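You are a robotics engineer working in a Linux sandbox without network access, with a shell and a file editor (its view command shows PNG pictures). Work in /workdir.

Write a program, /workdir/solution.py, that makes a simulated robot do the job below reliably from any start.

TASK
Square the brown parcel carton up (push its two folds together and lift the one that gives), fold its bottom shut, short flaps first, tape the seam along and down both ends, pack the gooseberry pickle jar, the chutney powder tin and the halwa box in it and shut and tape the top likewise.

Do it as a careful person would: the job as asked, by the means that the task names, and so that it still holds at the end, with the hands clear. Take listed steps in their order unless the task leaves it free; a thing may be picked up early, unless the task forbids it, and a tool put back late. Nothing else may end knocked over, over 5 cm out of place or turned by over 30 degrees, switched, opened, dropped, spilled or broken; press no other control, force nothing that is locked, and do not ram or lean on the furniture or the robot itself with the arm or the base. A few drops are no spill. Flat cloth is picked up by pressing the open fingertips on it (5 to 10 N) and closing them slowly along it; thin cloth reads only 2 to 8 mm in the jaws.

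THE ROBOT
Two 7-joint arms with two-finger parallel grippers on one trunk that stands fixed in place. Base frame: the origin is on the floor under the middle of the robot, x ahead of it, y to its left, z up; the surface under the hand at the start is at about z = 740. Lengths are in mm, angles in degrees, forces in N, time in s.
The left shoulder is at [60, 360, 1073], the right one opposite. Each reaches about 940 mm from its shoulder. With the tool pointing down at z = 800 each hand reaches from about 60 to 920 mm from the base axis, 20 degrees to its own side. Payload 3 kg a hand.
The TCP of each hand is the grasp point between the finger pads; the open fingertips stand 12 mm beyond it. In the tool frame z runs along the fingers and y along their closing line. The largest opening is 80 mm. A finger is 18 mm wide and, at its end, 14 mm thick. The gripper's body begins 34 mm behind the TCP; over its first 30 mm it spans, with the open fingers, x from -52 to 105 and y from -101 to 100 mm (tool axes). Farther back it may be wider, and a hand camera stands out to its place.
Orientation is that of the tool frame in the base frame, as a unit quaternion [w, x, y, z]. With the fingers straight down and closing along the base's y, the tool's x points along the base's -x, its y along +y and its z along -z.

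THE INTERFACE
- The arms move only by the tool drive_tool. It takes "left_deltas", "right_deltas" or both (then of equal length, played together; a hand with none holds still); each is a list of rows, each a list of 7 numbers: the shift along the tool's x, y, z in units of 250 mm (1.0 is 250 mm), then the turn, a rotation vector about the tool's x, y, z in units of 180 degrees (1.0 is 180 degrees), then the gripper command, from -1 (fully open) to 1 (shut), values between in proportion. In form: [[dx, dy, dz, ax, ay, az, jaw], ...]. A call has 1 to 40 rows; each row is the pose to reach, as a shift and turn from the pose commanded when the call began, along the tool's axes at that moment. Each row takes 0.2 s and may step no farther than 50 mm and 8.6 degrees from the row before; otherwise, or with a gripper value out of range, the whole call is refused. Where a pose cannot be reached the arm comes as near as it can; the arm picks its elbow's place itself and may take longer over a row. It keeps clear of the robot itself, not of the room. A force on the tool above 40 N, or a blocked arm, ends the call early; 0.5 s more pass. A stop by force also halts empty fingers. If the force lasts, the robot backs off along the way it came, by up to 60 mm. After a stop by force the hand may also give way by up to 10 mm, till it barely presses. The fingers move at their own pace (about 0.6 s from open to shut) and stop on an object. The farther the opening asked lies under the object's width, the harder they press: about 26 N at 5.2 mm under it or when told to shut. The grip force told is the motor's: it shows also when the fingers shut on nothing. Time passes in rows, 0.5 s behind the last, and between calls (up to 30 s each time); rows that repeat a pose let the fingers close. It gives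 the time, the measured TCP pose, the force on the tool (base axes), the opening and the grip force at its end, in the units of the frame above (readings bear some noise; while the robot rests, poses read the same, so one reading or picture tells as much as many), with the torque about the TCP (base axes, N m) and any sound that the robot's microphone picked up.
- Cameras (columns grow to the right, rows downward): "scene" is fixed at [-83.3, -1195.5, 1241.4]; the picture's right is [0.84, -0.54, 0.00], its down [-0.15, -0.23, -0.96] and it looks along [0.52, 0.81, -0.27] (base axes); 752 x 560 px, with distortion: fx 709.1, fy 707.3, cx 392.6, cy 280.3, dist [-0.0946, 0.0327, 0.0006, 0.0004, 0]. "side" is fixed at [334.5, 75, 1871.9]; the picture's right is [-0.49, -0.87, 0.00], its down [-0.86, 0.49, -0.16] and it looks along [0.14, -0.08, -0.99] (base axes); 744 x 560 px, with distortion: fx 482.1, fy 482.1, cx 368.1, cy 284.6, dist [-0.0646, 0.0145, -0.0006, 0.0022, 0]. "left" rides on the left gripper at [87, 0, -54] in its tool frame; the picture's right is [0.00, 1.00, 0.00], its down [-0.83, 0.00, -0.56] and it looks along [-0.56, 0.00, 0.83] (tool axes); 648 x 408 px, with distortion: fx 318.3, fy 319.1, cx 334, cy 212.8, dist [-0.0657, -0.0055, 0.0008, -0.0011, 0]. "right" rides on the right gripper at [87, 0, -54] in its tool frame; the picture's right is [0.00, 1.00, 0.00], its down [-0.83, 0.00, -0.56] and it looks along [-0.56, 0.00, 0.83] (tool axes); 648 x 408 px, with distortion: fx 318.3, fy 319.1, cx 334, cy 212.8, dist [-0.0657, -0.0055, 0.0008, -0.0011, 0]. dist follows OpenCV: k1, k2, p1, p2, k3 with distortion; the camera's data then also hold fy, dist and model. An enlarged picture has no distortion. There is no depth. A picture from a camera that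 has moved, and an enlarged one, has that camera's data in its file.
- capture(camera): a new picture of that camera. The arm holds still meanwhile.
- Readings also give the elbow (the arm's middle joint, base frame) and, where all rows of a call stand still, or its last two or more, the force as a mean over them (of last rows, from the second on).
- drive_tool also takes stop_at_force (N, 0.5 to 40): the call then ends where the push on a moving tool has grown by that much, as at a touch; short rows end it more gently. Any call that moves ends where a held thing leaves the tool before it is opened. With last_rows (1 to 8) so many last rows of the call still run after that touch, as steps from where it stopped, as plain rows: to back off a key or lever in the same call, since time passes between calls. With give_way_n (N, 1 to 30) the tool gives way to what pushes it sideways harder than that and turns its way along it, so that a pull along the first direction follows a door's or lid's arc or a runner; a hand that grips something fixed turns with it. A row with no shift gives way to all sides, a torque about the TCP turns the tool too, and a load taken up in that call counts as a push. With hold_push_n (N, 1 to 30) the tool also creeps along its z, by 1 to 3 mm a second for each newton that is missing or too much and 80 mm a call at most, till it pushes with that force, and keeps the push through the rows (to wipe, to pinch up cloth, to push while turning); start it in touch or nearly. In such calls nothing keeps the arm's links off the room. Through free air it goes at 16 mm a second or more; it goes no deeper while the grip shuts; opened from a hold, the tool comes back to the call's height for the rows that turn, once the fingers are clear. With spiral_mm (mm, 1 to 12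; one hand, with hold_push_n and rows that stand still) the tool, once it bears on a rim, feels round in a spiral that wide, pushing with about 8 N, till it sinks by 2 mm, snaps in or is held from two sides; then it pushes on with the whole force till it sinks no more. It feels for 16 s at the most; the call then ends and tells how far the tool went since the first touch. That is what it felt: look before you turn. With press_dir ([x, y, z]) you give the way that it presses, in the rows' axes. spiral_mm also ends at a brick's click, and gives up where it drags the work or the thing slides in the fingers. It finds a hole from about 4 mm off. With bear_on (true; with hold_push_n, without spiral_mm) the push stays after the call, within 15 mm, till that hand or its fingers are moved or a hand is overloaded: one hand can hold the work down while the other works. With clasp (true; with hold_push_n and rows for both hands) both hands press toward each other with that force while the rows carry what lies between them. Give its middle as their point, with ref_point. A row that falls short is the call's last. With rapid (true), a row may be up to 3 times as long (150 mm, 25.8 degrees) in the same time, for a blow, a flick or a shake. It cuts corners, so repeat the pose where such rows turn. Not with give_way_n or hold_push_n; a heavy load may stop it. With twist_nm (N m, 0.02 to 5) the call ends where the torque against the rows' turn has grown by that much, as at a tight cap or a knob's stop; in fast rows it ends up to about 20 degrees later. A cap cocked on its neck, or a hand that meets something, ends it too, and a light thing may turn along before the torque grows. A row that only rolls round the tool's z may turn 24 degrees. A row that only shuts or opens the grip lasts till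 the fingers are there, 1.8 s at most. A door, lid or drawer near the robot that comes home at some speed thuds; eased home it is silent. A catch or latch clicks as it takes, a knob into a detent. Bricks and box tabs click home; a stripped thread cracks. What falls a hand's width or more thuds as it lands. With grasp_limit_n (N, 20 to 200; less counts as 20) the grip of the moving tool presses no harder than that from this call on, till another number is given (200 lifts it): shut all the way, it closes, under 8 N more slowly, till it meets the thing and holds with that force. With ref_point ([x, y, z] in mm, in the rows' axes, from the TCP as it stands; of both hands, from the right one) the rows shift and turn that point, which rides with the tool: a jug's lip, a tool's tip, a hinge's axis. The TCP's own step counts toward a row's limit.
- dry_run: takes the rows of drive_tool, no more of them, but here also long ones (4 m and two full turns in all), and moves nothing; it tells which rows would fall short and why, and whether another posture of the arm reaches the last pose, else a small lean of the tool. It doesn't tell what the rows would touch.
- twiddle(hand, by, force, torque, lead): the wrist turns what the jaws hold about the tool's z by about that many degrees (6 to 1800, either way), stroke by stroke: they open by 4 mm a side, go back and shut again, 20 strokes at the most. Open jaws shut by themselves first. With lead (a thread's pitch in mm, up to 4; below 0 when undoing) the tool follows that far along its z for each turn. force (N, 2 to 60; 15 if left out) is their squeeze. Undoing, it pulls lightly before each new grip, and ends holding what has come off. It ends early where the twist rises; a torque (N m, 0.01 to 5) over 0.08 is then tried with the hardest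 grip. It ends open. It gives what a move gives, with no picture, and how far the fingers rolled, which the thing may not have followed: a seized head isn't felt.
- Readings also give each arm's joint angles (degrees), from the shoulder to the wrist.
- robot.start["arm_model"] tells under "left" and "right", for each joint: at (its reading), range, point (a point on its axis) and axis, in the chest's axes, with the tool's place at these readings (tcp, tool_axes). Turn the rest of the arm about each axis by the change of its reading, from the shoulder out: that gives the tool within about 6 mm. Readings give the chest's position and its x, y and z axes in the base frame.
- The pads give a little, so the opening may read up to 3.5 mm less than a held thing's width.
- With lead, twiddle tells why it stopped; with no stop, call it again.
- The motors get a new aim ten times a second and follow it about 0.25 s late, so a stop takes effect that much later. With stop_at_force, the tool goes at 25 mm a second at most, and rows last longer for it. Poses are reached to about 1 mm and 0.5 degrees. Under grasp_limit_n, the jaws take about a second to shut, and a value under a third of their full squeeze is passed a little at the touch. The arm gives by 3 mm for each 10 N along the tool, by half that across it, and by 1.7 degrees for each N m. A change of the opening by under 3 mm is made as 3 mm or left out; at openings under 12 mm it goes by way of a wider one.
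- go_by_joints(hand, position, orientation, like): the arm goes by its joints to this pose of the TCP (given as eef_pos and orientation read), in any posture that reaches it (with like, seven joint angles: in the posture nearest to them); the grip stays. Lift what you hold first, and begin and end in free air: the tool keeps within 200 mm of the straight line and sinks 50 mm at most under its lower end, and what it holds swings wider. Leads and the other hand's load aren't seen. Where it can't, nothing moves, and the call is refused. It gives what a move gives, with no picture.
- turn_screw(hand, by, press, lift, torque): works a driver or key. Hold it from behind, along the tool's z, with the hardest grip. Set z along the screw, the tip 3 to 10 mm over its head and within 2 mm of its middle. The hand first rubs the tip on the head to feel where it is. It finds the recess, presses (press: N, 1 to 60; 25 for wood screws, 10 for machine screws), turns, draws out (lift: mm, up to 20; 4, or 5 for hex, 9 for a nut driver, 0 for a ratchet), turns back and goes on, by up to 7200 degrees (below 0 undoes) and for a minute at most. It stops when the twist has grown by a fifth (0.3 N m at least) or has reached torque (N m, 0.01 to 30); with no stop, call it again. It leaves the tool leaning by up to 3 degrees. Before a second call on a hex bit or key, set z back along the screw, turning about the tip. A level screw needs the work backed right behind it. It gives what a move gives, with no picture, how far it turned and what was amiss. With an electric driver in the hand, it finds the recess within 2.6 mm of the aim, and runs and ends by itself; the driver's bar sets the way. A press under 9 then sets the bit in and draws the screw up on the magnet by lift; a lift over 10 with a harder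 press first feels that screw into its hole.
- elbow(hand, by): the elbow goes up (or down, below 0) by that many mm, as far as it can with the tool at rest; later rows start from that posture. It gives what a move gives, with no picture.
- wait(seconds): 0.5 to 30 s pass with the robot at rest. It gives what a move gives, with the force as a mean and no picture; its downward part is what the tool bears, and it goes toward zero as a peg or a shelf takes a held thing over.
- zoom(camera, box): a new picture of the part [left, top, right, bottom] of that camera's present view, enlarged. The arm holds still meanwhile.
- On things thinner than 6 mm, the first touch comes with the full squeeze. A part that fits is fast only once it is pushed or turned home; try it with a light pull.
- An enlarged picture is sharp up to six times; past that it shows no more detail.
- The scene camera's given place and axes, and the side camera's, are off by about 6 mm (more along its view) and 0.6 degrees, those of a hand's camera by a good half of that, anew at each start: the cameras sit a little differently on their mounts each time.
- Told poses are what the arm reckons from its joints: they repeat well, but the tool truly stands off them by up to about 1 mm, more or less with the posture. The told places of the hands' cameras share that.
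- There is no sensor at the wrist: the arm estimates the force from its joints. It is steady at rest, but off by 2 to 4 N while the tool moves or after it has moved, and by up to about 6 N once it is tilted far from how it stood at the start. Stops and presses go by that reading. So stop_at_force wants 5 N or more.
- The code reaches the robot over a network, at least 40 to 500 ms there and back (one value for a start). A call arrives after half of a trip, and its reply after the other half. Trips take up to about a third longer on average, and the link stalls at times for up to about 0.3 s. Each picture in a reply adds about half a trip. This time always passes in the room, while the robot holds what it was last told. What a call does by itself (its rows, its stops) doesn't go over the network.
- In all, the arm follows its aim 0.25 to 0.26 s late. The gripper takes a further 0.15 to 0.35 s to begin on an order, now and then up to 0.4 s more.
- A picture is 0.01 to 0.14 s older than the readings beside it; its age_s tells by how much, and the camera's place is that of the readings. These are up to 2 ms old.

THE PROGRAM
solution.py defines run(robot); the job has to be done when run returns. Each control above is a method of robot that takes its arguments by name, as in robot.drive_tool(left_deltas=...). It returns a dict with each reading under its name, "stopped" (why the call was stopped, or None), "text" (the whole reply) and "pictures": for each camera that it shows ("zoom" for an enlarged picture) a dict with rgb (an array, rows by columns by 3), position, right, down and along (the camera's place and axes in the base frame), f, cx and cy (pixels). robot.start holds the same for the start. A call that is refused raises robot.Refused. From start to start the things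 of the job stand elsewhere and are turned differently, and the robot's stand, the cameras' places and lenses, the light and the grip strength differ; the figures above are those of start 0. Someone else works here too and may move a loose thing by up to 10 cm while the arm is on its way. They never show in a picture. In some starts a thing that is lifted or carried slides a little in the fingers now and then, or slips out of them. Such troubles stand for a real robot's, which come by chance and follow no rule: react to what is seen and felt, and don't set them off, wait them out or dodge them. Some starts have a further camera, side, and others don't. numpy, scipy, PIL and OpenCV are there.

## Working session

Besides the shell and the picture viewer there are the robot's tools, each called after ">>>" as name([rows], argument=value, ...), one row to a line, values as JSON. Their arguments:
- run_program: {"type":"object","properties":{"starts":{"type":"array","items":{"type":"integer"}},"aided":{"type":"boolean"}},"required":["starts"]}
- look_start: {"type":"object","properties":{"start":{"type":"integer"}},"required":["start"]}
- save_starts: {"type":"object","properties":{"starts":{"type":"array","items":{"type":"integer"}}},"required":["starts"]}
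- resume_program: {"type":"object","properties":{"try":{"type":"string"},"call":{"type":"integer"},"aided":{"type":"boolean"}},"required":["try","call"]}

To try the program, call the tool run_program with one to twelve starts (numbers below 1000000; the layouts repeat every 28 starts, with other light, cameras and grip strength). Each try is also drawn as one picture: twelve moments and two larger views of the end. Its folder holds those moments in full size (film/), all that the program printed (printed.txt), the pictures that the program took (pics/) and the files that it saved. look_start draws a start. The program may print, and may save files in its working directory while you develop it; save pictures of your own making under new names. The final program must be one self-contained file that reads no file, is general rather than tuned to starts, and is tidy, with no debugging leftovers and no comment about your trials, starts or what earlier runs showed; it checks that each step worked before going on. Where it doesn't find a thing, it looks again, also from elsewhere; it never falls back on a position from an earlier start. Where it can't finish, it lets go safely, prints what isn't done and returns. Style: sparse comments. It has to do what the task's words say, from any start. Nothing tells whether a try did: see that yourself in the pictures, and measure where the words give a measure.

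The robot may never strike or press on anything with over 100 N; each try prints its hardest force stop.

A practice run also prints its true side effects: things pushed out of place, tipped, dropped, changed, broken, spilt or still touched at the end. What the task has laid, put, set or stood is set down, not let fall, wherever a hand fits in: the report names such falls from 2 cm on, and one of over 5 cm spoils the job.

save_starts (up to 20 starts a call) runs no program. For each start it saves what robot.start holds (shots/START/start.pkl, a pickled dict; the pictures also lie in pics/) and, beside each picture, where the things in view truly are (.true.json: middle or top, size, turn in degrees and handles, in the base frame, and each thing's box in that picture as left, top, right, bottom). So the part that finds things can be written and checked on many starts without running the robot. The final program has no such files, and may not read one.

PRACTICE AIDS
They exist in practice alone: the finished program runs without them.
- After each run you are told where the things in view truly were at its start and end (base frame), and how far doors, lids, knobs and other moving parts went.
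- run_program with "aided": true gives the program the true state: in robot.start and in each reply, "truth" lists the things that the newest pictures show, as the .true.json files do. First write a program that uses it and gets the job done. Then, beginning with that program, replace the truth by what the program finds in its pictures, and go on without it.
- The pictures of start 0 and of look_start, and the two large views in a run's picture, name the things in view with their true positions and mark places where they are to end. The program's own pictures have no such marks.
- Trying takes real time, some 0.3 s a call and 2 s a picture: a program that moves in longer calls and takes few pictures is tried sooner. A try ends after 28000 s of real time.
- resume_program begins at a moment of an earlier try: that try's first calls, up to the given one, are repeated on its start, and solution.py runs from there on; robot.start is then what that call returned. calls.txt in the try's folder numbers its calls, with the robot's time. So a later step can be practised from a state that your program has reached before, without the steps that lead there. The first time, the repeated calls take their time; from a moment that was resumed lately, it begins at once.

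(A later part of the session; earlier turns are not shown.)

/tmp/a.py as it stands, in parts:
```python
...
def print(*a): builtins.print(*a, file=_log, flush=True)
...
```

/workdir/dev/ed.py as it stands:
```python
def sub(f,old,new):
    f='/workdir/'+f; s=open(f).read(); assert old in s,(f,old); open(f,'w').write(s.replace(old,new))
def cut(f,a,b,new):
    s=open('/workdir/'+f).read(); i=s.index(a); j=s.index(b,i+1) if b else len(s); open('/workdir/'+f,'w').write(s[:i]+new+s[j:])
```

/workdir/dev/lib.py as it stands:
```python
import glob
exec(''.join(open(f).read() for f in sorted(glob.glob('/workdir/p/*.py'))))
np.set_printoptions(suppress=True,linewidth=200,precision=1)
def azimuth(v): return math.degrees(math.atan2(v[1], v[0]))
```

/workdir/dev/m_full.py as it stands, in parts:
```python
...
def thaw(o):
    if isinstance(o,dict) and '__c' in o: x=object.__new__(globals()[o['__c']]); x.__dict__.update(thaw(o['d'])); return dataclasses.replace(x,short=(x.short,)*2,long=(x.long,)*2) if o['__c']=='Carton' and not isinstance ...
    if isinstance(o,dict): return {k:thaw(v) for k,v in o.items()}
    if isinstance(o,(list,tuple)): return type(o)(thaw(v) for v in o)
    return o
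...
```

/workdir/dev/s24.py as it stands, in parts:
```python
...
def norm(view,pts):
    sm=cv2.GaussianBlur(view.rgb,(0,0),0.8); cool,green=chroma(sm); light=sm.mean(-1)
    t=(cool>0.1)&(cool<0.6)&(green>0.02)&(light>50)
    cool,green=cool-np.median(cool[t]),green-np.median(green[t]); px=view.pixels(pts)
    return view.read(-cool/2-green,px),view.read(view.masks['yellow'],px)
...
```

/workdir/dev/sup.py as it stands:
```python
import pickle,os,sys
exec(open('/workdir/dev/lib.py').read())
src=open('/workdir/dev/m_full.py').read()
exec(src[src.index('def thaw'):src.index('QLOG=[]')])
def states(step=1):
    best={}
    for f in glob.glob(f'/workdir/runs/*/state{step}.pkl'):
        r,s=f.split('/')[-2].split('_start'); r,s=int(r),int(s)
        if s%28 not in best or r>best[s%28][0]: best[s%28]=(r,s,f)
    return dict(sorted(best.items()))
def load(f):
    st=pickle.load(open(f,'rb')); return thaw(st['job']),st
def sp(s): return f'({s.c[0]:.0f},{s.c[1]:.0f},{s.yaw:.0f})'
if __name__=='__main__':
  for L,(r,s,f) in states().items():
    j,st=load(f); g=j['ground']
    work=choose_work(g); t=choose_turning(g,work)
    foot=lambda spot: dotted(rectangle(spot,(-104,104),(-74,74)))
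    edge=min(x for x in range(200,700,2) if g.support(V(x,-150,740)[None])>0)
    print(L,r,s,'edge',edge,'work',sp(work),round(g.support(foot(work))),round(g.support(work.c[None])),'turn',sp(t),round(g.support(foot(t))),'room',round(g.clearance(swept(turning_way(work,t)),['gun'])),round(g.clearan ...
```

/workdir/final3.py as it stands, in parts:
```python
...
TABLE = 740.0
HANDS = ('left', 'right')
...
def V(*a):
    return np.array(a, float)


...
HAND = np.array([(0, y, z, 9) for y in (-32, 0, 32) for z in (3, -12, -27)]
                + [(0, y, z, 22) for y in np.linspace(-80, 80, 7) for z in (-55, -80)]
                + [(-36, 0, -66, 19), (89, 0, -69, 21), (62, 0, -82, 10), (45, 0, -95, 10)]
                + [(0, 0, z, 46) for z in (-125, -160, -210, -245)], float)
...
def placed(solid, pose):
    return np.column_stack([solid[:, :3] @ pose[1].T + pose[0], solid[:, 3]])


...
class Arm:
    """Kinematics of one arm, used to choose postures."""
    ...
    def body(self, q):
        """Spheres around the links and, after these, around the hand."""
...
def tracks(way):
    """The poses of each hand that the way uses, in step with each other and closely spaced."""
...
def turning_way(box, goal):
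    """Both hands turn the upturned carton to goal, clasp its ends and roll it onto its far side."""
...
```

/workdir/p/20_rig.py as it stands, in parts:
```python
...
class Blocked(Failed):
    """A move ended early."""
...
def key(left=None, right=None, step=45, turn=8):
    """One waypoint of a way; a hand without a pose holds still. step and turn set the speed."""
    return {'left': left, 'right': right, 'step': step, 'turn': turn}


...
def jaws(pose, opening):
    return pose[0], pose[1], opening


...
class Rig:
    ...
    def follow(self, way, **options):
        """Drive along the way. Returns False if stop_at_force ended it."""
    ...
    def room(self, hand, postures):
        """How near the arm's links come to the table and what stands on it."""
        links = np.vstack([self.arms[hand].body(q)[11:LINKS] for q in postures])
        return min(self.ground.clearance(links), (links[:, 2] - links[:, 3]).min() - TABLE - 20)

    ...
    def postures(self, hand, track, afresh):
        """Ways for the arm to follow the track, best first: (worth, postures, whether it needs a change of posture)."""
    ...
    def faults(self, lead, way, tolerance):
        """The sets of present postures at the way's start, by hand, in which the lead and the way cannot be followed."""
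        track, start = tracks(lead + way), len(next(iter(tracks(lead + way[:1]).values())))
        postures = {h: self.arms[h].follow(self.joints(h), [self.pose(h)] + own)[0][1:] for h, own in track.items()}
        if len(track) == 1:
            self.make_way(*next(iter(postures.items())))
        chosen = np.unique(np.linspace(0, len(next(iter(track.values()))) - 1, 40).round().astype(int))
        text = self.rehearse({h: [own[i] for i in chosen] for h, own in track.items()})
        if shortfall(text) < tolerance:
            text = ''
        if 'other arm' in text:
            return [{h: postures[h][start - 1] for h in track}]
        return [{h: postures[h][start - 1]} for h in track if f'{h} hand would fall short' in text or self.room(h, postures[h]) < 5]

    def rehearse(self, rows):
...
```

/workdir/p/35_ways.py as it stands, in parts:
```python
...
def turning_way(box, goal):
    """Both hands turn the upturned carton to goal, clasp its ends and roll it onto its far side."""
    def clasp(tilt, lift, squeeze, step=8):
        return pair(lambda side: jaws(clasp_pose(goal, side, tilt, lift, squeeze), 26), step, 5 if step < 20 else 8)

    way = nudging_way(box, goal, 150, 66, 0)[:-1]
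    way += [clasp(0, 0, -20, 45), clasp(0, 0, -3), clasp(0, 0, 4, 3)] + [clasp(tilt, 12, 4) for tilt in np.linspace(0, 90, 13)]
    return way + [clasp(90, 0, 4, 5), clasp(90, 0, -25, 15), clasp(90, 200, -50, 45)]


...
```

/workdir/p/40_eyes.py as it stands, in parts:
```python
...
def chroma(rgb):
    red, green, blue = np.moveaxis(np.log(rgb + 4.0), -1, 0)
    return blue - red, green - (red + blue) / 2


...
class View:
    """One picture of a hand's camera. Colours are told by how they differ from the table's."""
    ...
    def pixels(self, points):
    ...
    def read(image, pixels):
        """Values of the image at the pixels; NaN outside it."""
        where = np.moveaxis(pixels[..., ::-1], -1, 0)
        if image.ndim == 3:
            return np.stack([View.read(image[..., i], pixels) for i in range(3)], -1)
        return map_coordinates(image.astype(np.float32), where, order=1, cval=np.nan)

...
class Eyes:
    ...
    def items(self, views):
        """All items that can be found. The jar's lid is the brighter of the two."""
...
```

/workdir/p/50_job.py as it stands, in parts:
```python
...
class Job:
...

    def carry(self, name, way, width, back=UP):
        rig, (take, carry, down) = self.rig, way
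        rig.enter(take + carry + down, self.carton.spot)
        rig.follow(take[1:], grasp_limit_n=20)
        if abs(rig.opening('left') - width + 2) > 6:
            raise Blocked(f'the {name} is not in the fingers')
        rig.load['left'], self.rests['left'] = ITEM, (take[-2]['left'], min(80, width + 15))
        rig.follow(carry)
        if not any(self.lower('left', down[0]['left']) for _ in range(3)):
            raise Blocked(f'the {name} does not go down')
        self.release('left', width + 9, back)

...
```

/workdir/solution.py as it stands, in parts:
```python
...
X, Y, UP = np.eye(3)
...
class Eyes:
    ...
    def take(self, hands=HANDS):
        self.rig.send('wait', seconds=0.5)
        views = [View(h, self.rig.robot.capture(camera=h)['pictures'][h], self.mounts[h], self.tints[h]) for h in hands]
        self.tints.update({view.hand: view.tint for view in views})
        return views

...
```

>>> run_program(starts=[147,141], aided=true)

```text
start 147: the program ran to its end; ended at 779 s after 304 calls; force stops 0; side effects: none; picture: runs/130_start147/film.png
truly, at the start (base frame, mm): brown parcel carton middle [638.0, -57.0, 742.0], turned -89.0 degrees; gooseberry pickle jar middle [736.0, 161.0, 782.0], turned 73.0 degrees; brown parcel carton inside top [593.0, -57.0, 813.0], turned -89.0 degrees; chutney powder tin middle [650.0, 187.0, 783.0], turned 73.0 degrees; halwa box middle [563.0, 213.0, 778.0], turned 73.0 degrees; brown parcel carton back bottom flap middle [553.0, -198.0, 751.0], turned to 0.0 degrees (shut 90.0, open 0.0); brown parcel carton right bottom flap middle [558.0, -228.0, 744.0], turned to -0.0 degrees (shut 90.0, open 0.0); brown parcel carton back wall middle [640.0, -197.0, 751.0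], turned to 178.0 degrees (shut 90.0, open 0.0); brown parcel carton front bottom flap middle [551.0, -58.0, 742.0], turned to 0.0 degrees (shut 90.0, open 0.0); brown parcel carton left bottom flap middle [555.0, -28.0, 748.0], turned to 0.0 degrees (shut 90.0, open 0.0); brown parcel carton right wall middle [640.0, -227.0, 744.0], turned to 2.0 degrees (shut 90.0, open 0.0); brown parcel carton left wall middle [637.0, -27.0, 748.0], turned to 2.0 degrees (shut 90.0, open 0.0); brown parcel carton back top flap middle [726.0, -195.0, 751.0], turned to 0.0 degrees (shut 90.0, open 0.0); brown parcel carton right top flap middle [722.0, -226.0, 744.0], turned to -0.0 degrees (shut 90.0, open 0.0); food board middle [650.0, 187.0, 744.0], turned 73.0 degrees; brown parcel carton front top flap middle [724.0, -56.0, 742.0], turned to 0.0 degrees (shut 90.0, open 0.0)
truly, at the end (base frame, mm): brown parcel carton middle [587.0, -162.0, 792.0], turned -129.0 degrees; gooseberry pickle jar middle [481.0, -158.0, 781.0], turned 64.0 degrees; brown parcel carton inside top [532.0, -117.0, 748.0], turned -129.0 degrees; chutney powder tin middle [575.0, -80.0, 782.0], turned -137.0 degrees; halwa box middle [529.0, -117.0, 777.0], turned 112.0 degrees; brown parcel carton right top flap middle [487.0, -169.0, 839.0], turned to 90.0 degrees (shut 90.0, open 0.0); brown parcel carton back top flap middle [500.0, -99.0, 843.0], turned to 90.3 degrees (shut 90.0, open 0.0); brown parcel carton left top flap middle [573.0, -69.0, 839.0], turned to 90.0 degrees (shut 90.0, open 0.0); brown parcel carton front top flap middle [560.0, -140.0, 843.0], turned to 90.3 degrees (shut 90.0, open 0.0); brown parcel carton right wall middle [465.0, -198.0, 792.0], turned to 87.2 degrees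 (shut 90.0, open 0.0); brown parcel carton back wall middle [473.0, -76.0, 792.0], turned to 92.8 degrees (shut 90.0, open 0.0)
truly, parts that move: brown parcel carton back bottom flap turns from 90 (shut) to 0 (open) degrees: 0 at the start, -4.4 to 90.3 on the way, 90 at the end; brown parcel carton right bottom flap turns from 90 (shut) to 0 (open) degrees: -0 at the start, -0 to 105.2 on the way, 89.7 at the end; brown parcel carton back wall turns from 90 (shut) to 0 (open) degrees: 178 at the start, 85.6 to 178 on the way, 92.8 at the end; brown parcel carton front bottom flap turns from 90 (shut) to 0 (open) degrees: 0 at the start, -2.8 to 90.3 on the way, 90 at the end; brown parcel carton left bottom flap turns from 90 (shut) to 0 (open) degrees: 0 at the start, 0 to 105.4 on the way, 89.7 at the end; brown parcel carton right wall turns from 90 (shut) to 0 (open) degrees: 2 at the start, 2 to 94.4 on the way, 87.2 at the end; brown parcel carton left wall turns from 90 (shut) to 0 (open) degrees: 2 at the start, 2 to 94.4 on the way, 87.2 at the end; brown parcel carton back top flap turns from 90 (shut) to 0 (open) degrees: 0 at the start, -78.2 to 90.3 on the way, 90.3 at the end

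start 141: the program ran to its end; ended at 738 s after 326 calls; force stops 1, the hardest at 58 N; side effects: none; picture: runs/130_start141/film.png
truly, at the start (base frame, mm): gooseberry pickle jar middle [596.0, 6.0, 782.0], turned -1.0 degrees; brown parcel carton inside top [347.0, -187.0, 813.0], turned -93.0 degrees; chutney powder tin middle [597.0, 96.0, 783.0], turned -1.0 degrees; halwa box middle [598.0, 186.0, 778.0], turned -1.0 degrees; food board middle [597.0, 96.0, 744.0], turned -1.0 degrees; brown parcel carton back top flap middle [472.0, -332.0, 751.0], turned to 0.0 degrees (shut 90.0, open 0.0); brown parcel carton front top flap middle [478.0, -192.0, 742.0], turned to 0.0 degrees (shut 90.0, open 0.0); brown parcel carton left top flap middle [475.0, -162.0, 748.0], turned to 0.0 degrees (shut 90.0, open 0.0); brown parcel carton back wall middle [385.0, -328.0, 751.0], turned to 178.0 degrees (shut 90.0, open 0.0); brown parcel carton left wall middle [393.0, -158.0, 748.0], turned to 2.0 degrees (shut 90.0, open 0.0); brown parcel carton back bottom flap middle [299.0, -324.0, 751.0], turned to 0.0 degrees (shut 90.0, open 0.0); brown parcel carton left bottom flap middle [311.0, -155.0, 748.0], turned to 0.0 degrees (shut 90.0, open 0.0); brown parcel carton front bottom flap middle [305.0, -185.0, 742.0], turned to 0.0 degrees (shut 90.0, open 0.0); yellow school t-shirt middle [779.0, -80.0, 775.0], its own corners (two of the hem, then the upper outer ends) [[698.0, -75.0, 742.0], [774.0, -57.0, 741.0], [795.0, -178.0, 741.0], [718.0, -7.0, 743.0]], the middle of its top edge [871.0, -133.0, 742.0], 17% lying open; blue tape gun middle [460.0, -538.0, 769.0], turned 10.0 degrees
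truly, at the end (base frame, mm): brown parcel carton middle [524.0, -167.0, 792.0], turned -122.0 degrees; gooseberry pickle jar middle [422.0, -178.0, 781.0], turned 35.0 degrees; chutney powder tin middle [505.0, -85.0, 782.0], turned -4.0 degrees; halwa box middle [464.0, -132.0, 777.0], turned -61.0 degrees; brown parcel carton right top flap middle [425.0, -187.0, 839.0], turned to 90.0 degrees (shut 90.0, open 0.0); brown parcel carton back top flap middle [429.0, -115.0, 843.0], turned to 90.3 degrees (shut 90.0, open 0.0); brown parcel carton left top flap middle [498.0, -76.0, 839.0], turned to 90.0 degrees (shut 90.0, open 0.0); brown parcel carton front top flap middle [494.0, -148.0, 843.0], turned to 90.3 degrees (shut 90.0, open 0.0); brown parcel carton right wall middle [407.0, -218.0, 792.0], turned to 87.3 degrees (shut 90.0, open 0.0)
truly, parts that move: brown parcel carton back top flap turns from 90 (shut) to 0 (open) degrees: 0 at the start, -74.3 to 90.3 on the way, 90.3 at the end; brown parcel carton front top flap turns from 90 (shut) to 0 (open) degrees: 0 at the start, -76.4 to 90.3 on the way, 90.3 at the end; brown parcel carton left top flap turns from 90 (shut) to 0 (open) degrees: 0 at the start, -0.2 to 107 on the way, 90 at the end; brown parcel carton back wall turns from 90 (shut) to 0 (open) degrees: 178 at the start, 85.1 to 178 on the way, 92.7 at the end; brown parcel carton left wall turns from 90 (shut) to 0 (open) degrees: 2 at the start, 2 to 94.9 on the way, 87.3 at the end; brown parcel carton back bottom flap turns from 90 (shut) to 0 (open) degrees: 0 at the start, -2.2 to 90.3 on the way, 90 at the end; brown parcel carton left bottom flap turns from 90 (shut) to 0 (open) degrees: 0 at the start, 0 to 103.8 on the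 way, 89.7 at the end; brown parcel carton front bottom flap turns from 90 (shut) to 0 (open) degrees: 0 at the start, -1.9 to 90.3 on the way, 90 at the end
```

```bash
cd /workdir && cut -c1-220 runs/130_start141/log.txt | grep -v "^item\|^gun\|^seam\|^hold" | awk '/== 7/,/== 12/' ; grep -c . runs/130_start147/log.txt; grep "Interrupted\|MOVED\|== end" runs/130_start147/log.txt | cut -c1-200
```

```text
== 7 lay the tape gun aside #139 t341 real526
   #143 MOVED blue tape  by[ 144. -334. -384.] to[ 461. -540.  769.] [740.0, 798.0]
  #143 gun ('(460.1,-541.6,8.6)', False) (-1.1,-1.5,-0.4) [461.0, -540.0, 769.0]
  #148 fit (476.8,-119.2,238.3) th86 up s90/90 l91/87 q0.98 from(0.1,0.1,0.1) err(-0.1,1.2,0.1) true th87 up bb=90 fb=90 lb=90 rb=90 rt=0
== 8 turn the carton over #148 t350 real537
   #156 MOVED chutney po by[ 0. 22.  0.] to[597. 118. 783.] [748.0, 818.0]
  #157 fit (545.8,-139.5,266.0) th92 ly s3/1 l1/-1 q0.97 from(-25.9,-5.5,-3.0) err(1.9,0.4,-0.1) true th87 ly fb=90 ft=0 lb=90 lt=0 rb=90 rt=0
== 9 stand the carton on its bottom #157 t384 real582
  #166 fit (460.1,-131.3,237.8) th92 up s1/0 l1/1 q0.98 from(-1.0,-0.8,0.2) err(-0.5,1.2,0.1) true th87 up bt=1 ft=0 lt=0 rt=0
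== 10 spread the top flaps #166 t406 real606
  #175 fit (460.8,-131.1,237.9) th92 up s1/-0 l-57/-55 q0.98 from(0.5,-0.5,-0.1) err(-1.1,0.6,0.1) true th87 up bt=-55 ft=-54 lt=0 rt=0
== 11 pack the halwa box #175 t424 real626
  #182 halwa ('(596.5,186.1,-1.0)', np.int64(68)) ('(-1.5,0.1,-0.0)', 68.0)
   #185 t439 drive  8 L[-0.4  0.9  2.7] 60 R[ 0.3 -1.3  0.8] 50  stopped in row 8 (left hand): the force on the tool passed its limit at 58 N (the readings
Interrupted: stopped in row 8 (left hand): the force on the tool passed its limit at 58 N (the readings are from after the stop); the commanded pose is now the measured one
  #192 fit (460.8,-130.9,237.9) th92 up s1/-0 l-56/-54 q0.98 from(0.2,0.1,-0.0) err(-1.3,0.6,0.1) true th87 up bt=-55 ft=-54 lt=0 rt=0
inside halwa 0.12835466861724854
  #199 halwa ('(596.8,185.8,-0.6)', np.int64(68)) ('(-1.2,-0.2,0.4)', 68.0)
   #209 MOVED halwa box by[-136. -318.   -1.] to[ 462. -132.  777.] [747.0, 807.0]
  #210 fit (460.7,-131.0,237.9) th92 up s1/-0 l-56/-54 q0.98 from(-0.2,0.0,-0.1) err(-1.3,0.7,0.1) true th87 up bt=-55 ft=-54 lt=0 rt=0
inside halwa 0.9988759160041809
== 12 pack the gooseberry pickle jar #210 t481 real686
100
   #92 MOVED blue tape  by[-280.  314.  368.] to[ 339. -149. 1137.] [973.0, 1301.0]
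   #136 MOVED blue tape  by[ 280. -311. -368.] to[ 619. -460.  769.] [740.0, 798.0]
   #185 MOVED halwa box by[ -35. -328.   -1.] to[ 528. -115.  777.] [747.0, 807.0]
   #203 MOVED gooseberry by[-256. -318.   -1.] to[ 480. -157.  781.] [747.0, 815.0]
   #221 MOVED chutney po by[ -76. -265.   -1.] to[574. -78. 782.] [747.0, 817.0]
   #256 MOVED blue tape  by[-286.  300.  310.] to[ 333. -160. 1079.] [915.0, 1243.0]
   #299 MOVED blue tape  by[ 284. -302. -310.] to[ 617. -462.  769.] [740.0, 798.0]
== end #304 t778 real1029
```

```bash
cd /workdir && export OMP_NUM_THREADS=1 && cat > dev/t141.py <<'E'
exec(open('/workdir/dev/sup.py').read().split("if __name__")[0])
d='/workdir/runs/130_start141/'
j,st=load(d+'state8.pkl'); g=j['ground']; box,goal=j['carton'].spot,j['turning']
print(sp(box),sp(goal),{n:(sp(i.spot),i.top) for n,i in j['items'].items()})
way=turning_way(box,goal); tr=tracks(way)['left']
tin=V(597,96,0)
def dist(sol,c,r,top):
    a=np.linalg.norm(sol[:,:2]-c[:2],axis=1)-r; b=sol[:,2]-top
    return np.where((a>0)&(b>0),np.hypot(a,b),np.maximum(a,b))-sol[:,3]
for i,p in enumerate(tr):
    s=placed(HAND,p); dd=dist(s,tin,27.5,818); dj=dist(s,V(596,6,0),27,816)
    if min(dd.min(),dj.min())<40: print(i,p[0].round(),'tin',dd.min().round(),HAND[dd.argmin()].round(),'jar',dj.min().round(),HAND[dj.argmin()].round())
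Q=pickle.load(open(d+'qlog.pkl','rb'))
shots=pickle.load(open(d+'shots2.pkl','rb'))
for s in shots:
    x=s['truth'].get('chutney powder tin')
    if x and 140<s['n']<185: print(s['n'],x['centre'],x.get('yaw'),s['truth'].get('gooseberry pickle jar',{}).get('centre'),s['truth'].get('food board',{}).get('centre'))
arm=Arm(thaw(st['start']),'left')
import itertools
for name,k,r in Q:
    p=V(*r['left_eef_pos'])
    q=V(*r['left_joint angles']); b=arm.body(q); dd=dist(b,tin,27.5,818)
    if dd.min()<60: print(name,len(k.get('left_deltas') or []),p,q.round(),dd.min().round(),dd.argmin())
E
python3 dev/t141.py; sed -n 140,160p runs/130_start141/calls.txt | cut -c1-170
```

```text
(477,-119,238) (507,-109,263) {'halwa box': ('(597,185,-1)', np.int64(68)), 'gooseberry pickle jar': ('(591,2,-0)', np.int64(78)), 'chutney powder tin': ('(597,96,35)', np.int64(76))}
27 [564.  -2. 891.] tin 37.0 [-36.   0. -66.  19.] jar 41.0 [  0. -80. -55.  22.]
28 [570.  -3. 876.] tin 23.0 [-36.   0. -66.  19.] jar 24.0 [  0. -80. -55.  22.]
29 [575.  -3. 858.] tin 5.0 [  0. -53. -80.  22.] jar 7.0 [  0. -53. -55.  22.]
30 [575.  -3. 846.] tin -3.0 [-36.   0. -66.  19.] jar 0.0 [  0. -32.   3.   9.]
31 [578.  26. 846.] tin -7.0 [-36.   0. -66.  19.] jar 0.0 [  0. -32.   3.   9.]
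32 [579.  30. 886.] tin 20.0 [  0. -80. -55.  22.] jar 40.0 [  0. -32.   3.   9.]
143 [597.0, 96.0, 783.0] -1.0 [596.0, 6.0, 782.0] [597.0, 96.0, 744.0]
147 [597.0, 96.0, 783.0] -1.0 [596.0, 6.0, 782.0] None
148 [597.0, 96.0, 783.0] -1.0 [596.0, 6.0, 782.0] None
156 [597.0, 118.0, 783.0] 0.0 [596.0, 6.0, 782.0] None
157 [597.0, 118.0, 783.0] 0.0 [596.0, 6.0, 782.0] None
165 [597.0, 118.0, 783.0] 0.0 [596.0, 6.0, 782.0] None
166 [597.0, 118.0, 783.0] 0.0 [596.0, 6.0, 782.0] None
174 [597.0, 118.0, 783.0] 0.0 [596.0, 6.0, 782.0] None
175 [597.0, 118.0, 783.0] 0.0 [596.0, 6.0, 782.0] None
179 [597.0, 118.0, 783.0] 0.0 [596.0, 6.0, 782.0] [597.0, 96.0, 744.0]
182 [597.0, 118.0, 783.0] 0.0 [596.0, 6.0, 782.0] [597.0, 96.0, 744.0]
drive_tool 8 [599.9 185.3 827.8] [-117.  -36.  135.  121.   46.   39.  -15.] 22.0 21
drive_tool 6 [599.1 188.1 867. ] [-112.  -32.  129.  122.   41.   43.  -12.] 49.0 21
drive_tool 8 [596.9 186.2 800.2] [-120.  -39.  139.  121.   43.   36.  -11.] 15.0 30
drive_tool 8 [594.3   6.3 813.5] [-119.  -51.  141.   91.   48.   70. -157.] 23.0 22
drive_tool 8 [596.3 106.9 813.6] [-111.  -40.  140.  117.    8.   32.   89.] -16.0 24
drive_tool 8 [504.7 -59.9 847.6] [-32.  77.  68. 113. -13.  40.  86.] 56.0 48
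140 341.3 s dry_run
141 344.2 s drive_tool
142 345.4 s wait
143 345.5 s capture
144 345.8 s dry_run
145 349.1 s drive_tool
146 350.3 s wait
147 350.5 s capture
148 350.7 s capture
149 351.7 s dry_run
150 359.4 s drive_tool
151 368.2 s drive_tool
152 375.8 s drive_tool
153 376.0 s dry_run
154 382.9 s drive_tool
155 384.1 s wait
156 384.3 s capture
157 384.5 s capture
158 385.1 s dry_run
159 388.6 s drive_tool
160 400.4 s drive_tool
```

```bash
cd /workdir && export OMP_NUM_THREADS=1 && python3 - <<'E'
exec(open('dev/ed.py').read())
sub('p/35_ways.py',"[clasp(90, 0, 4, 5), clasp(90, 0, -25, 15), clasp(90, 200, -50, 45)]","[clasp(90, 0, 4, 5), clasp(90, 1, -5), clasp(90, 45, -20, 15), clasp(90, 200, -50, 45)]")
sub('p/20_rig.py',"""        return [{h: postures[h][start - 1]} for h in track if f'{h} hand would fall short' in text or self.room(h, postures[h]) < 5]""",
"""        return [{h: postures[h][start - 1]} for h in track
                if f'{h} hand would fall short' in text or self.room(h, postures[h]) < 5 - tolerance / 2]""")
sub('p/50_job.py',"""        rig.follow(take[1:], grasp_limit_n=20)
""","""        self.reach_round(name, take, width)
        rig.follow(take[-1:], grasp_limit_n=20)
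""")
sub('p/50_job.py',"""    def carry(self, name, way, width, back=UP):""","""    def reach_round(self, name, take, width):
        \"\"\"Bring the fingers round the item; with less play if they meet something beside it.\"\"\"
        self.rig.follow(take[1:-2])
        for play in (20, 6):
            self.rig.follow([key(jaws(take[-3]['left'], min(80, width + play)), step=15)] * 3)
            if self.rig.follow(take[-2:-1], stop_at_force=15):
                return
        raise Blocked(f'the fingers do not fit round the {name}')

    def carry(self, name, way, width, back=UP):""")
E
dev/mk.sh 13 0 130_start141 11 && echo "NOTES=0; import warnings; warnings.simplefilter('ignore')" >> solution.py
```

```text
2155 lines
call 175
```

>>> save_starts(starts=[2000,2001,2002,2003,2004,2005,2006,2007,2008,2009,2010,2011,2012,2013,2014,2015,2016,2017,2018,2019])

```text
shots/2000: start.pkl, pics/000_scene.true.json, pics/000_right.true.json, pics/000_left.true.json, pics/000_side.true.json
shots/2001: start.pkl, pics/000_scene.true.json, pics/000_right.true.json, pics/000_left.true.json, pics/000_side.true.json
shots/2002: start.pkl, pics/000_scene.true.json, pics/000_right.true.json, pics/000_left.true.json, pics/000_side.true.json
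shots/2003: start.pkl, pics/000_scene.true.json, pics/000_right.true.json, pics/000_left.true.json, pics/000_side.true.json
shots/2004: start.pkl, pics/000_scene.true.json, pics/000_right.true.json, pics/000_left.true.json, pics/000_side.true.json
shots/2005: start.pkl, pics/000_scene.true.json, pics/000_right.true.json, pics/000_left.true.json, pics/000_side.true.json
shots/2006: start.pkl, pics/000_scene.true.json, pics/000_right.true.json, pics/000_left.true.json, pics/000_side.true.json
shots/2007: start.pkl, pics/000_scene.true.json, pics/000_right.true.json, pics/000_left.true.json, pics/000_side.true.json
shots/2008: start.pkl, pics/000_scene.true.json, pics/000_right.true.json, pics/000_left.true.json, pics/000_side.true.json
shots/2009: start.pkl, pics/000_scene.true.json, pics/000_right.true.json, pics/000_left.true.json, pics/000_side.true.json
shots/2010: start.pkl, pics/000_scene.true.json, pics/000_right.true.json, pics/000_left.true.json, pics/000_side.true.json
shots/2011: start.pkl, pics/000_scene.true.json, pics/000_right.true.json, pics/000_left.true.json, pics/000_side.true.json
shots/2012: start.pkl, pics/000_scene.true.json, pics/000_right.true.json, pics/000_left.true.json, pics/000_side.true.json
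shots/2013: start.pkl, pics/000_scene.true.json, pics/000_right.true.json, pics/000_left.true.json, pics/000_side.true.json
shots/2014: start.pkl, pics/000_scene.true.json, pics/000_right.true.json, pics/000_left.true.json, pics/000_side.true.json
shots/2015: start.pkl, pics/000_scene.true.json, pics/000_right.true.json, pics/000_left.true.json, pics/000_side.true.json
shots/2016: start.pkl, pics/000_scene.true.json, pics/000_right.true.json, pics/000_left.true.json, pics/000_side.true.json
shots/2017: start.pkl, pics/000_scene.true.json, pics/000_right.true.json, pics/000_left.true.json, pics/000_side.true.json
shots/2018: start.pkl, pics/000_scene.true.json, pics/000_right.true.json, pics/000_left.true.json, pics/000_side.true.json
shots/2019: start.pkl, pics/000_scene.true.json, pics/000_right.true.json, pics/000_left.true.json, pics/000_side.true.json
```

>>> resume_program(try="130_start141", call=175, aided=true)

```text
start 141: the program ran to its end; ended at 542 s after 65 calls; force stops 0; side effects: none; picture: runs/132_start141/film.png
truly, at the start (base frame, mm): gooseberry pickle jar middle [596.0, 6.0, 782.0], turned -1.0 degrees; brown parcel carton inside top [347.0, -187.0, 813.0], turned -93.0 degrees; chutney powder tin middle [597.0, 96.0, 783.0], turned -1.0 degrees; halwa box middle [598.0, 186.0, 778.0], turned -1.0 degrees; food board middle [597.0, 96.0, 744.0], turned -1.0 degrees; brown parcel carton back top flap middle [472.0, -332.0, 751.0], turned to 0.0 degrees (shut 90.0, open 0.0); brown parcel carton front top flap middle [478.0, -192.0, 742.0], turned to 0.0 degrees (shut 90.0, open 0.0); brown parcel carton left top flap middle [475.0, -162.0, 748.0], turned to 0.0 degrees (shut 90.0, open 0.0); brown parcel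 carton back wall middle [385.0, -328.0, 751.0], turned to 178.0 degrees (shut 90.0, open 0.0); brown parcel carton left wall middle [393.0, -158.0, 748.0], turned to 2.0 degrees (shut 90.0, open 0.0); brown parcel carton back bottom flap middle [299.0, -324.0, 751.0], turned to 0.0 degrees (shut 90.0, open 0.0); brown parcel carton left bottom flap middle [311.0, -155.0, 748.0], turned to 0.0 degrees (shut 90.0, open 0.0); brown parcel carton front bottom flap middle [305.0, -185.0, 742.0], turned to 0.0 degrees (shut 90.0, open 0.0); yellow school t-shirt middle [779.0, -80.0, 775.0], its own corners (two of the hem, then the upper outer ends) [[698.0, -75.0, 742.0], [774.0, -57.0, 741.0], [795.0, -178.0, 741.0], [718.0, -7.0, 743.0]], the middle of its top edge [871.0, -133.0, 742.0], 17% lying open; blue tape gun middle [460.0, -538.0, 769.0], turned 10.0 degrees
truly, at the end (base frame, mm): brown parcel carton middle [521.0, -166.0, 792.0], turned -122.0 degrees; gooseberry pickle jar middle [420.0, -180.0, 781.0], turned 35.0 degrees; chutney powder tin middle [505.0, -84.0, 782.0], turned -2.0 degrees; halwa box middle [462.0, -132.0, 777.0], turned -61.0 degrees; brown parcel carton right top flap middle [405.0, -217.0, 875.0], turned to 0.0 degrees (shut 90.0, open 0.0); brown parcel carton back top flap middle [371.0, -80.0, 864.0], turned to -55.0 degrees (shut 90.0, open 0.0); brown parcel carton left top flap middle [512.0, -44.0, 875.0], turned to 0.4 degrees (shut 90.0, open 0.0); brown parcel carton front top flap middle [546.0, -181.0, 864.0], turned to -54.2 degrees (shut 90.0, open 0.0); brown parcel carton right wall middle [405.0, -217.0, 792.0], turned to 87.4 degrees (shut 90.0, open 0.0)
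truly, parts that move: brown parcel carton back top flap turns from 90 (shut) to 0 (open) degrees: 0 at the start, -74.7 to 4.2 on the way, -55 at the end; brown parcel carton front top flap turns from 90 (shut) to 0 (open) degrees: 0 at the start, -75.7 to 1.5 on the way, -54.2 at the end; brown parcel carton left top flap turns from 90 (shut) to 0 (open) degrees: 0 at the start, -0.2 to 0.8 on the way, 0.4 at the end; brown parcel carton back wall turns from 90 (shut) to 0 (open) degrees: 178 at the start, 85.1 to 178 on the way, 92.6 at the end; brown parcel carton left wall turns from 90 (shut) to 0 (open) degrees: 2 at the start, 2 to 94.9 on the way, 87.4 at the end; brown parcel carton back bottom flap turns from 90 (shut) to 0 (open) degrees: 0 at the start, -2.2 to 90.3 on the way, 90.2 at the end; brown parcel carton left bottom flap turns from 90 (shut) to 0 (open) degrees: 0 at the start, 0 to 103.8 on the way, 89.8 at the end; brown parcel carton front bottom flap turns from 90 (shut) to 0 (open) degrees: 0 at the start, -1.9 to 90.3 on the way, 90.2 at the end
```

```bash
cd /workdir && export OMP_NUM_THREADS=1 && cut -c1-200 runs/132_start141/log.txt | grep -v "^item\|^gun\|^seam\|^hold\|fit (" ; ls shots/2000/pics; cat shots/2000/pics/000_left.json | head -c 700; cat > dev/scan.py <<'E'
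exec(open('/workdir/dev/sup.py').read().split("if __name__")[0])
rows=[]
for d in sorted(glob.glob('/workdir/shots/2???')):
    s=int(d[-4:]); st=pickle.load(open(d+'/start.pkl','rb'))
    for h in HANDS:
        v=View(h,st['pictures'][h],np.zeros(6),(0,0)); sm=cv2.GaussianBlur(v.rgb,(0,0),0.8)
        pts=np.array([(x,y,TABLE) for x in range(420,801,8) for y in range(-600,401,8)],float)
        px=v.pixels(pts); c=v.read(sm,px); ok=np.isfinite(c).all(1); c=c[ok]
        if len(c)<50: continue
        cool,green=chroma(c); k=abs(cool-np.percentile(cool,85))<0.12
        g=v.rgb.mean(-1); noise=np.median(abs(v.read(g-cv2.GaussianBlur(g,(0,0),2),np.rint(px[ok][k]))))
        gx=np.hypot(*np.gradient(cv2.GaussianBlur(g,(0,0),0.5))); gy=np.hypot(*np.gradient(cv2.GaussianBlur(g,(0,0),2.5))); m=gy>np.percentile(gy,99)
        rows.append((s,h[0],np.median(cool[k]),np.median(green[k]),np.median(c[k].mean(1)),noise,np.percentile(gx[m],80)/np.percentile(gy[m],80),k.mean(),(v.rgb.max(-1)>=254).mean()))
print(len(rows))
f=lambda r:f'{r[0]}{r[1]}'
for i,n in ((2,'cool'),(3,'green'),(4,'light'),(5,'noise'),(6,'sharp'),(8,'clip')):
    rows.sort(key=lambda r:r[i]); print(n,' '.join(f'{f(r)}={r[i]:.2f}' for r in rows[:5]),'... med %.2f ...'%rows[len(rows)//2][i],' '.join(f'{f(r)}={r[i]:.2f}' for r in rows[-6:]))
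E
python3 dev/scan.py
```

```text
== 11 pack the halwa box #175 t0 real0
  #182 halwa ('(596.4,186.4,-1.0)', np.int64(68)) ('(-1.6,0.4,0.0)', 68.0)
   #187 t440 drive  3 L[0.2 1.4 0.9] 60 R[-0.2 -0.3  0.3] 50  stopped in row 2 (left hand): the force on the tool changed by as much as was asked; the c
   #197 MOVED halwa box by[-136. -318.   -1.] to[ 462. -132.  777.] [747.0, 807.0]
inside halwa 0.9652338027954102
== 12 pack the gooseberry pickle jar #198 t461 real52
  #205 goose ('(594.2,5.7,0.0)', np.int64(76)) ('(-1.8,-0.4,1.0)', 76.0)
   #218 MOVED gooseberry by[-176. -186.   -1.] to[ 420. -180.  781.] [747.0, 815.0]
inside goose 1.0
== 13 pack the chutney powder tin #219 t503 real103
  #226 chutn ('(595.9,114.3,-0.1)', np.int64(78)) ('(-1.1,-0.7,-0.1)', 78.0)
   #239 MOVED chutney po by[ -92. -199.   -1.] to[505. -84. 782.] [747.0, 817.0]
inside chutn 0.937995433807373
== end #240 t541 real154
000_left.json
000_left.png
000_left.true.json
000_right.json
000_right.png
000_right.true.json
000_scene.json
000_scene.png
000_scene.true.json
000_side.json
000_side.png
000_side.true.json
{"position": [476.3, 133.5, 1096.5], "right": [-0.0007, 1.0, -0.0004], "down": [0.8271, 0.0008, 0.562], "along": [0.562, 0.0001, -0.8271], "f": 318.3, "cx": 334.0, "cy": 212.8, "fy": 319.1, "dist": [-0.0657, -0.0055, 0.0008, -0.0011, 0], "model": "radial", "age_s": 0.035}40
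cool 2010l=0.11 2010r=0.14 2007l=0.14 2018r=0.15 2007r=0.17 ... med 0.24 ... 2008l=0.31 2005l=0.32 2013l=0.32 2004l=0.36 2011r=0.38 2011l=0.39
green 2001l=0.03 2011r=0.03 2011l=0.03 2018l=0.03 2000l=0.03 ... med 0.05 ... 2017r=0.07 2015r=0.08 2012l=0.08 2015l=0.08 2016l=0.08 2010r=0.08
light 2015r=95.92 2009r=97.18 2011r=97.66 2016r=98.05 2013r=100.05 ... med 118.09 ... 2018l=148.16 2001r=149.80 2018r=156.05 2000l=161.29 2008l=165.76 2007l=168.65
noise 2001l=0.48 2011r=0.51 2013r=0.54 2003l=0.54 2003r=0.54 ... med 0.86 ... 2004l=1.12 2012r=1.21 2018l=1.28 2002l=1.39 2000l=1.43 2005l=1.49
sharp 2005r=2.05 2001l=2.20 2011r=2.21 2016r=2.22 2000l=2.23 ... med 2.71 ... 2019r=3.06 2018l=3.07 2014l=3.18 2000r=3.19 2002r=3.21 2006r=3.21
clip 2005r=0.00 2011r=0.00 2016r=0.00 2003r=0.00 2010r=0.00 ... med 0.00 ... 2008l=0.02 2009l=0.04 2001r=0.05 2007l=0.05 2000l=0.07 2018r=0.11
```

>>> save_starts(starts=[2020,2021,2022,2023,2024,2025,2026,2027,2028,2029,2030,2031,2032,2033,2034,2035,2036,2037,2038,2039])

```text
shots/2020: start.pkl, pics/000_scene.true.json, pics/000_right.true.json, pics/000_left.true.json, pics/000_side.true.json
shots/2021: start.pkl, pics/000_scene.true.json, pics/000_right.true.json, pics/000_left.true.json, pics/000_side.true.json
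shots/2022: start.pkl, pics/000_scene.true.json, pics/000_right.true.json, pics/000_left.true.json, pics/000_side.true.json
shots/2023: start.pkl, pics/000_scene.true.json, pics/000_right.true.json, pics/000_left.true.json, pics/000_side.true.json
shots/2024: start.pkl, pics/000_scene.true.json, pics/000_right.true.json, pics/000_left.true.json, pics/000_side.true.json
shots/2025: start.pkl, pics/000_scene.true.json, pics/000_right.true.json, pics/000_left.true.json, pics/000_side.true.json
shots/2026: start.pkl, pics/000_scene.true.json, pics/000_right.true.json, pics/000_left.true.json, pics/000_side.true.json
shots/2027: start.pkl, pics/000_scene.true.json, pics/000_right.true.json, pics/000_left.true.json, pics/000_side.true.json
shots/2028: start.pkl, pics/000_scene.true.json, pics/000_right.true.json, pics/000_left.true.json, pics/000_side.true.json
shots/2029: start.pkl, pics/000_scene.true.json, pics/000_right.true.json, pics/000_left.true.json, pics/000_side.true.json
shots/2030: start.pkl, pics/000_scene.true.json, pics/000_right.true.json, pics/000_left.true.json, pics/000_side.true.json
shots/2031: start.pkl, pics/000_scene.true.json, pics/000_right.true.json, pics/000_left.true.json, pics/000_side.true.json
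shots/2032: start.pkl, pics/000_scene.true.json, pics/000_right.true.json, pics/000_left.true.json, pics/000_side.true.json
shots/2033: start.pkl, pics/000_scene.true.json, pics/000_right.true.json, pics/000_left.true.json, pics/000_side.true.json
shots/2034: start.pkl, pics/000_scene.true.json, pics/000_right.true.json, pics/000_left.true.json, pics/000_side.true.json
shots/2035: start.pkl, pics/000_scene.true.json, pics/000_right.true.json, pics/000_left.true.json, pics/000_side.true.json
shots/2036: start.pkl, pics/000_scene.true.json, pics/000_right.true.json, pics/000_left.true.json, pics/000_side.true.json
shots/2037: start.pkl, pics/000_scene.true.json, pics/000_right.true.json, pics/000_left.true.json, pics/000_side.true.json
shots/2038: start.pkl, pics/000_scene.true.json, pics/000_right.true.json, pics/000_left.true.json, pics/000_side.true.json
shots/2039: start.pkl, pics/000_scene.true.json, pics/000_right.true.json, pics/000_left.true.json, pics/000_side.true.json
```

>>> save_starts(starts=[2040,2041,2042,2043,2044,2045,2046,2047,2048,2049,2050,2051,2052,2053,2054,2055,2056,2057,2058,2059])

```text
shots/2040: start.pkl, pics/000_scene.true.json, pics/000_right.true.json, pics/000_left.true.json, pics/000_side.true.json
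shots/2041: start.pkl, pics/000_scene.true.json, pics/000_right.true.json, pics/000_left.true.json, pics/000_side.true.json
shots/2042: start.pkl, pics/000_scene.true.json, pics/000_right.true.json, pics/000_left.true.json, pics/000_side.true.json
shots/2043: start.pkl, pics/000_scene.true.json, pics/000_right.true.json, pics/000_left.true.json, pics/000_side.true.json
shots/2044: start.pkl, pics/000_scene.true.json, pics/000_right.true.json, pics/000_left.true.json, pics/000_side.true.json
shots/2045: start.pkl, pics/000_scene.true.json, pics/000_right.true.json, pics/000_left.true.json, pics/000_side.true.json
shots/2046: start.pkl, pics/000_scene.true.json, pics/000_right.true.json, pics/000_left.true.json, pics/000_side.true.json
shots/2047: start.pkl, pics/000_scene.true.json, pics/000_right.true.json, pics/000_left.true.json, pics/000_side.true.json
shots/2048: start.pkl, pics/000_scene.true.json, pics/000_right.true.json, pics/000_left.true.json, pics/000_side.true.json
shots/2049: start.pkl, pics/000_scene.true.json, pics/000_right.true.json, pics/000_left.true.json, pics/000_side.true.json
shots/2050: start.pkl, pics/000_scene.true.json, pics/000_right.true.json, pics/000_left.true.json, pics/000_side.true.json
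shots/2051: start.pkl, pics/000_scene.true.json, pics/000_right.true.json, pics/000_left.true.json, pics/000_side.true.json
shots/2052: start.pkl, pics/000_scene.true.json, pics/000_right.true.json, pics/000_left.true.json, pics/000_side.true.json
shots/2053: start.pkl, pics/000_scene.true.json, pics/000_right.true.json, pics/000_left.true.json, pics/000_side.true.json
shots/2054: start.pkl, pics/000_scene.true.json, pics/000_right.true.json, pics/000_left.true.json, pics/000_side.true.json
shots/2055: start.pkl, pics/000_scene.true.json, pics/000_right.true.json, pics/000_left.true.json, pics/000_side.true.json
shots/2056: start.pkl, pics/000_scene.true.json, pics/000_right.true.json, pics/000_left.true.json, pics/000_side.true.json
shots/2057: start.pkl, pics/000_scene.true.json, pics/000_right.true.json, pics/000_left.true.json, pics/000_side.true.json
shots/2058: start.pkl, pics/000_scene.true.json, pics/000_right.true.json, pics/000_left.true.json, pics/000_side.true.json
shots/2059: start.pkl, pics/000_scene.true.json, pics/000_right.true.json, pics/000_left.true.json, pics/000_side.true.json
```

>>> save_starts(starts=[2060,2061,2062,2063,2064,2065,2066,2067,2068,2069,2070,2071,2072,2073,2074,2075,2076,2077,2078,2079])

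```text
shots/2060: start.pkl, pics/000_scene.true.json, pics/000_right.true.json, pics/000_left.true.json, pics/000_side.true.json
shots/2061: start.pkl, pics/000_scene.true.json, pics/000_right.true.json, pics/000_left.true.json, pics/000_side.true.json
shots/2062: start.pkl, pics/000_scene.true.json, pics/000_right.true.json, pics/000_left.true.json, pics/000_side.true.json
shots/2063: start.pkl, pics/000_scene.true.json, pics/000_right.true.json, pics/000_left.true.json, pics/000_side.true.json
shots/2064: start.pkl, pics/000_scene.true.json, pics/000_right.true.json, pics/000_left.true.json, pics/000_side.true.json
shots/2065: start.pkl, pics/000_scene.true.json, pics/000_right.true.json, pics/000_left.true.json, pics/000_side.true.json
shots/2066: start.pkl, pics/000_scene.true.json, pics/000_right.true.json, pics/000_left.true.json, pics/000_side.true.json
shots/2067: start.pkl, pics/000_scene.true.json, pics/000_right.true.json, pics/000_left.true.json, pics/000_side.true.json
shots/2068: start.pkl, pics/000_scene.true.json, pics/000_right.true.json, pics/000_left.true.json, pics/000_side.true.json
shots/2069: start.pkl, pics/000_scene.true.json, pics/000_right.true.json, pics/000_left.true.json, pics/000_side.true.json
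shots/2070: start.pkl, pics/000_scene.true.json, pics/000_right.true.json, pics/000_left.true.json, pics/000_side.true.json
shots/2071: start.pkl, pics/000_scene.true.json, pics/000_right.true.json, pics/000_left.true.json, pics/000_side.true.json
shots/2072: start.pkl, pics/000_scene.true.json, pics/000_right.true.json, pics/000_left.true.json, pics/000_side.true.json
shots/2073: start.pkl, pics/000_scene.true.json, pics/000_right.true.json, pics/000_left.true.json, pics/000_side.true.json
shots/2074: start.pkl, pics/000_scene.true.json, pics/000_right.true.json, pics/000_left.true.json, pics/000_side.true.json
shots/2075: start.pkl, pics/000_scene.true.json, pics/000_right.true.json, pics/000_left.true.json, pics/000_side.true.json
shots/2076: start.pkl, pics/000_scene.true.json, pics/000_right.true.json, pics/000_left.true.json, pics/000_side.true.json
shots/2077: start.pkl, pics/000_scene.true.json, pics/000_right.true.json, pics/000_left.true.json, pics/000_side.true.json
shots/2078: start.pkl, pics/000_scene.true.json, pics/000_right.true.json, pics/000_left.true.json, pics/000_side.true.json
shots/2079: start.pkl, pics/000_scene.true.json, pics/000_right.true.json, pics/000_left.true.json, pics/000_side.true.json
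```

>>> save_starts(starts=[2080,2081,2082,2083,2084,2085,2086,2087,2088,2089,2090,2091,2092,2093,2094,2095,2096,2097,2098,2099])

```text
shots/2080: start.pkl, pics/000_scene.true.json, pics/000_right.true.json, pics/000_left.true.json, pics/000_side.true.json
shots/2081: start.pkl, pics/000_scene.true.json, pics/000_right.true.json, pics/000_left.true.json, pics/000_side.true.json
shots/2082: start.pkl, pics/000_scene.true.json, pics/000_right.true.json, pics/000_left.true.json, pics/000_side.true.json
shots/2083: start.pkl, pics/000_scene.true.json, pics/000_right.true.json, pics/000_left.true.json, pics/000_side.true.json
shots/2084: start.pkl, pics/000_scene.true.json, pics/000_right.true.json, pics/000_left.true.json, pics/000_side.true.json
shots/2085: start.pkl, pics/000_scene.true.json, pics/000_right.true.json, pics/000_left.true.json, pics/000_side.true.json
shots/2086: start.pkl, pics/000_scene.true.json, pics/000_right.true.json, pics/000_left.true.json, pics/000_side.true.json
shots/2087: start.pkl, pics/000_scene.true.json, pics/000_right.true.json, pics/000_left.true.json, pics/000_side.true.json
shots/2088: start.pkl, pics/000_scene.true.json, pics/000_right.true.json, pics/000_left.true.json, pics/000_side.true.json
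shots/2089: start.pkl, pics/000_scene.true.json, pics/000_right.true.json, pics/000_left.true.json, pics/000_side.true.json
shots/2090: start.pkl, pics/000_scene.true.json, pics/000_right.true.json, pics/000_left.true.json, pics/000_side.true.json
shots/2091: start.pkl, pics/000_scene.true.json, pics/000_right.true.json, pics/000_left.true.json, pics/000_side.true.json
shots/2092: start.pkl, pics/000_scene.true.json, pics/000_right.true.json, pics/000_left.true.json, pics/000_side.true.json
shots/2093: start.pkl, pics/000_scene.true.json, pics/000_right.true.json, pics/000_left.true.json, pics/000_side.true.json
shots/2094: start.pkl, pics/000_scene.true.json, pics/000_right.true.json, pics/000_left.true.json, pics/000_side.true.json
shots/2095: start.pkl, pics/000_scene.true.json, pics/000_right.true.json, pics/000_left.true.json, pics/000_side.true.json
shots/2096: start.pkl, pics/000_scene.true.json, pics/000_right.true.json, pics/000_left.true.json, pics/000_side.true.json
shots/2097: start.pkl, pics/000_scene.true.json, pics/000_right.true.json, pics/000_left.true.json, pics/000_side.true.json
shots/2098: start.pkl, pics/000_scene.true.json, pics/000_right.true.json, pics/000_left.true.json, pics/000_side.true.json
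shots/2099: start.pkl, pics/000_scene.true.json, pics/000_right.true.json, pics/000_left.true.json, pics/000_side.true.json
```

>>> save_starts(starts=[2100,2101,2102,2103,2104,2105,2106,2107,2108,2109,2110,2111,2112,2113,2114,2115,2116,2117,2118,2119])

```text
shots/2100: start.pkl, pics/000_scene.true.json, pics/000_right.true.json, pics/000_left.true.json, pics/000_side.true.json
shots/2101: start.pkl, pics/000_scene.true.json, pics/000_right.true.json, pics/000_left.true.json, pics/000_side.true.json
shots/2102: start.pkl, pics/000_scene.true.json, pics/000_right.true.json, pics/000_left.true.json, pics/000_side.true.json
shots/2103: start.pkl, pics/000_scene.true.json, pics/000_right.true.json, pics/000_left.true.json, pics/000_side.true.json
shots/2104: start.pkl, pics/000_scene.true.json, pics/000_right.true.json, pics/000_left.true.json, pics/000_side.true.json
shots/2105: start.pkl, pics/000_scene.true.json, pics/000_right.true.json, pics/000_left.true.json, pics/000_side.true.json
shots/2106: start.pkl, pics/000_scene.true.json, pics/000_right.true.json, pics/000_left.true.json, pics/000_side.true.json
shots/2107: start.pkl, pics/000_scene.true.json, pics/000_right.true.json, pics/000_left.true.json, pics/000_side.true.json
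shots/2108: start.pkl, pics/000_scene.true.json, pics/000_right.true.json, pics/000_left.true.json, pics/000_side.true.json
shots/2109: start.pkl, pics/000_scene.true.json, pics/000_right.true.json, pics/000_left.true.json, pics/000_side.true.json
shots/2110: start.pkl, pics/000_scene.true.json, pics/000_right.true.json, pics/000_left.true.json, pics/000_side.true.json
shots/2111: start.pkl, pics/000_scene.true.json, pics/000_right.true.json, pics/000_left.true.json, pics/000_side.true.json
shots/2112: start.pkl, pics/000_scene.true.json, pics/000_right.true.json, pics/000_left.true.json, pics/000_side.true.json
shots/2113: start.pkl, pics/000_scene.true.json, pics/000_right.true.json, pics/000_left.true.json, pics/000_side.true.json
shots/2114: start.pkl, pics/000_scene.true.json, pics/000_right.true.json, pics/000_left.true.json, pics/000_side.true.json
shots/2115: start.pkl, pics/000_scene.true.json, pics/000_right.true.json, pics/000_left.true.json, pics/000_side.true.json
shots/2116: start.pkl, pics/000_scene.true.json, pics/000_right.true.json, pics/000_left.true.json, pics/000_side.true.json
shots/2117: start.pkl, pics/000_scene.true.json, pics/000_right.true.json, pics/000_left.true.json, pics/000_side.true.json
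shots/2118: start.pkl, pics/000_scene.true.json, pics/000_right.true.json, pics/000_left.true.json, pics/000_side.true.json
shots/2119: start.pkl, pics/000_scene.true.json, pics/000_right.true.json, pics/000_left.true.json, pics/000_side.true.json
```

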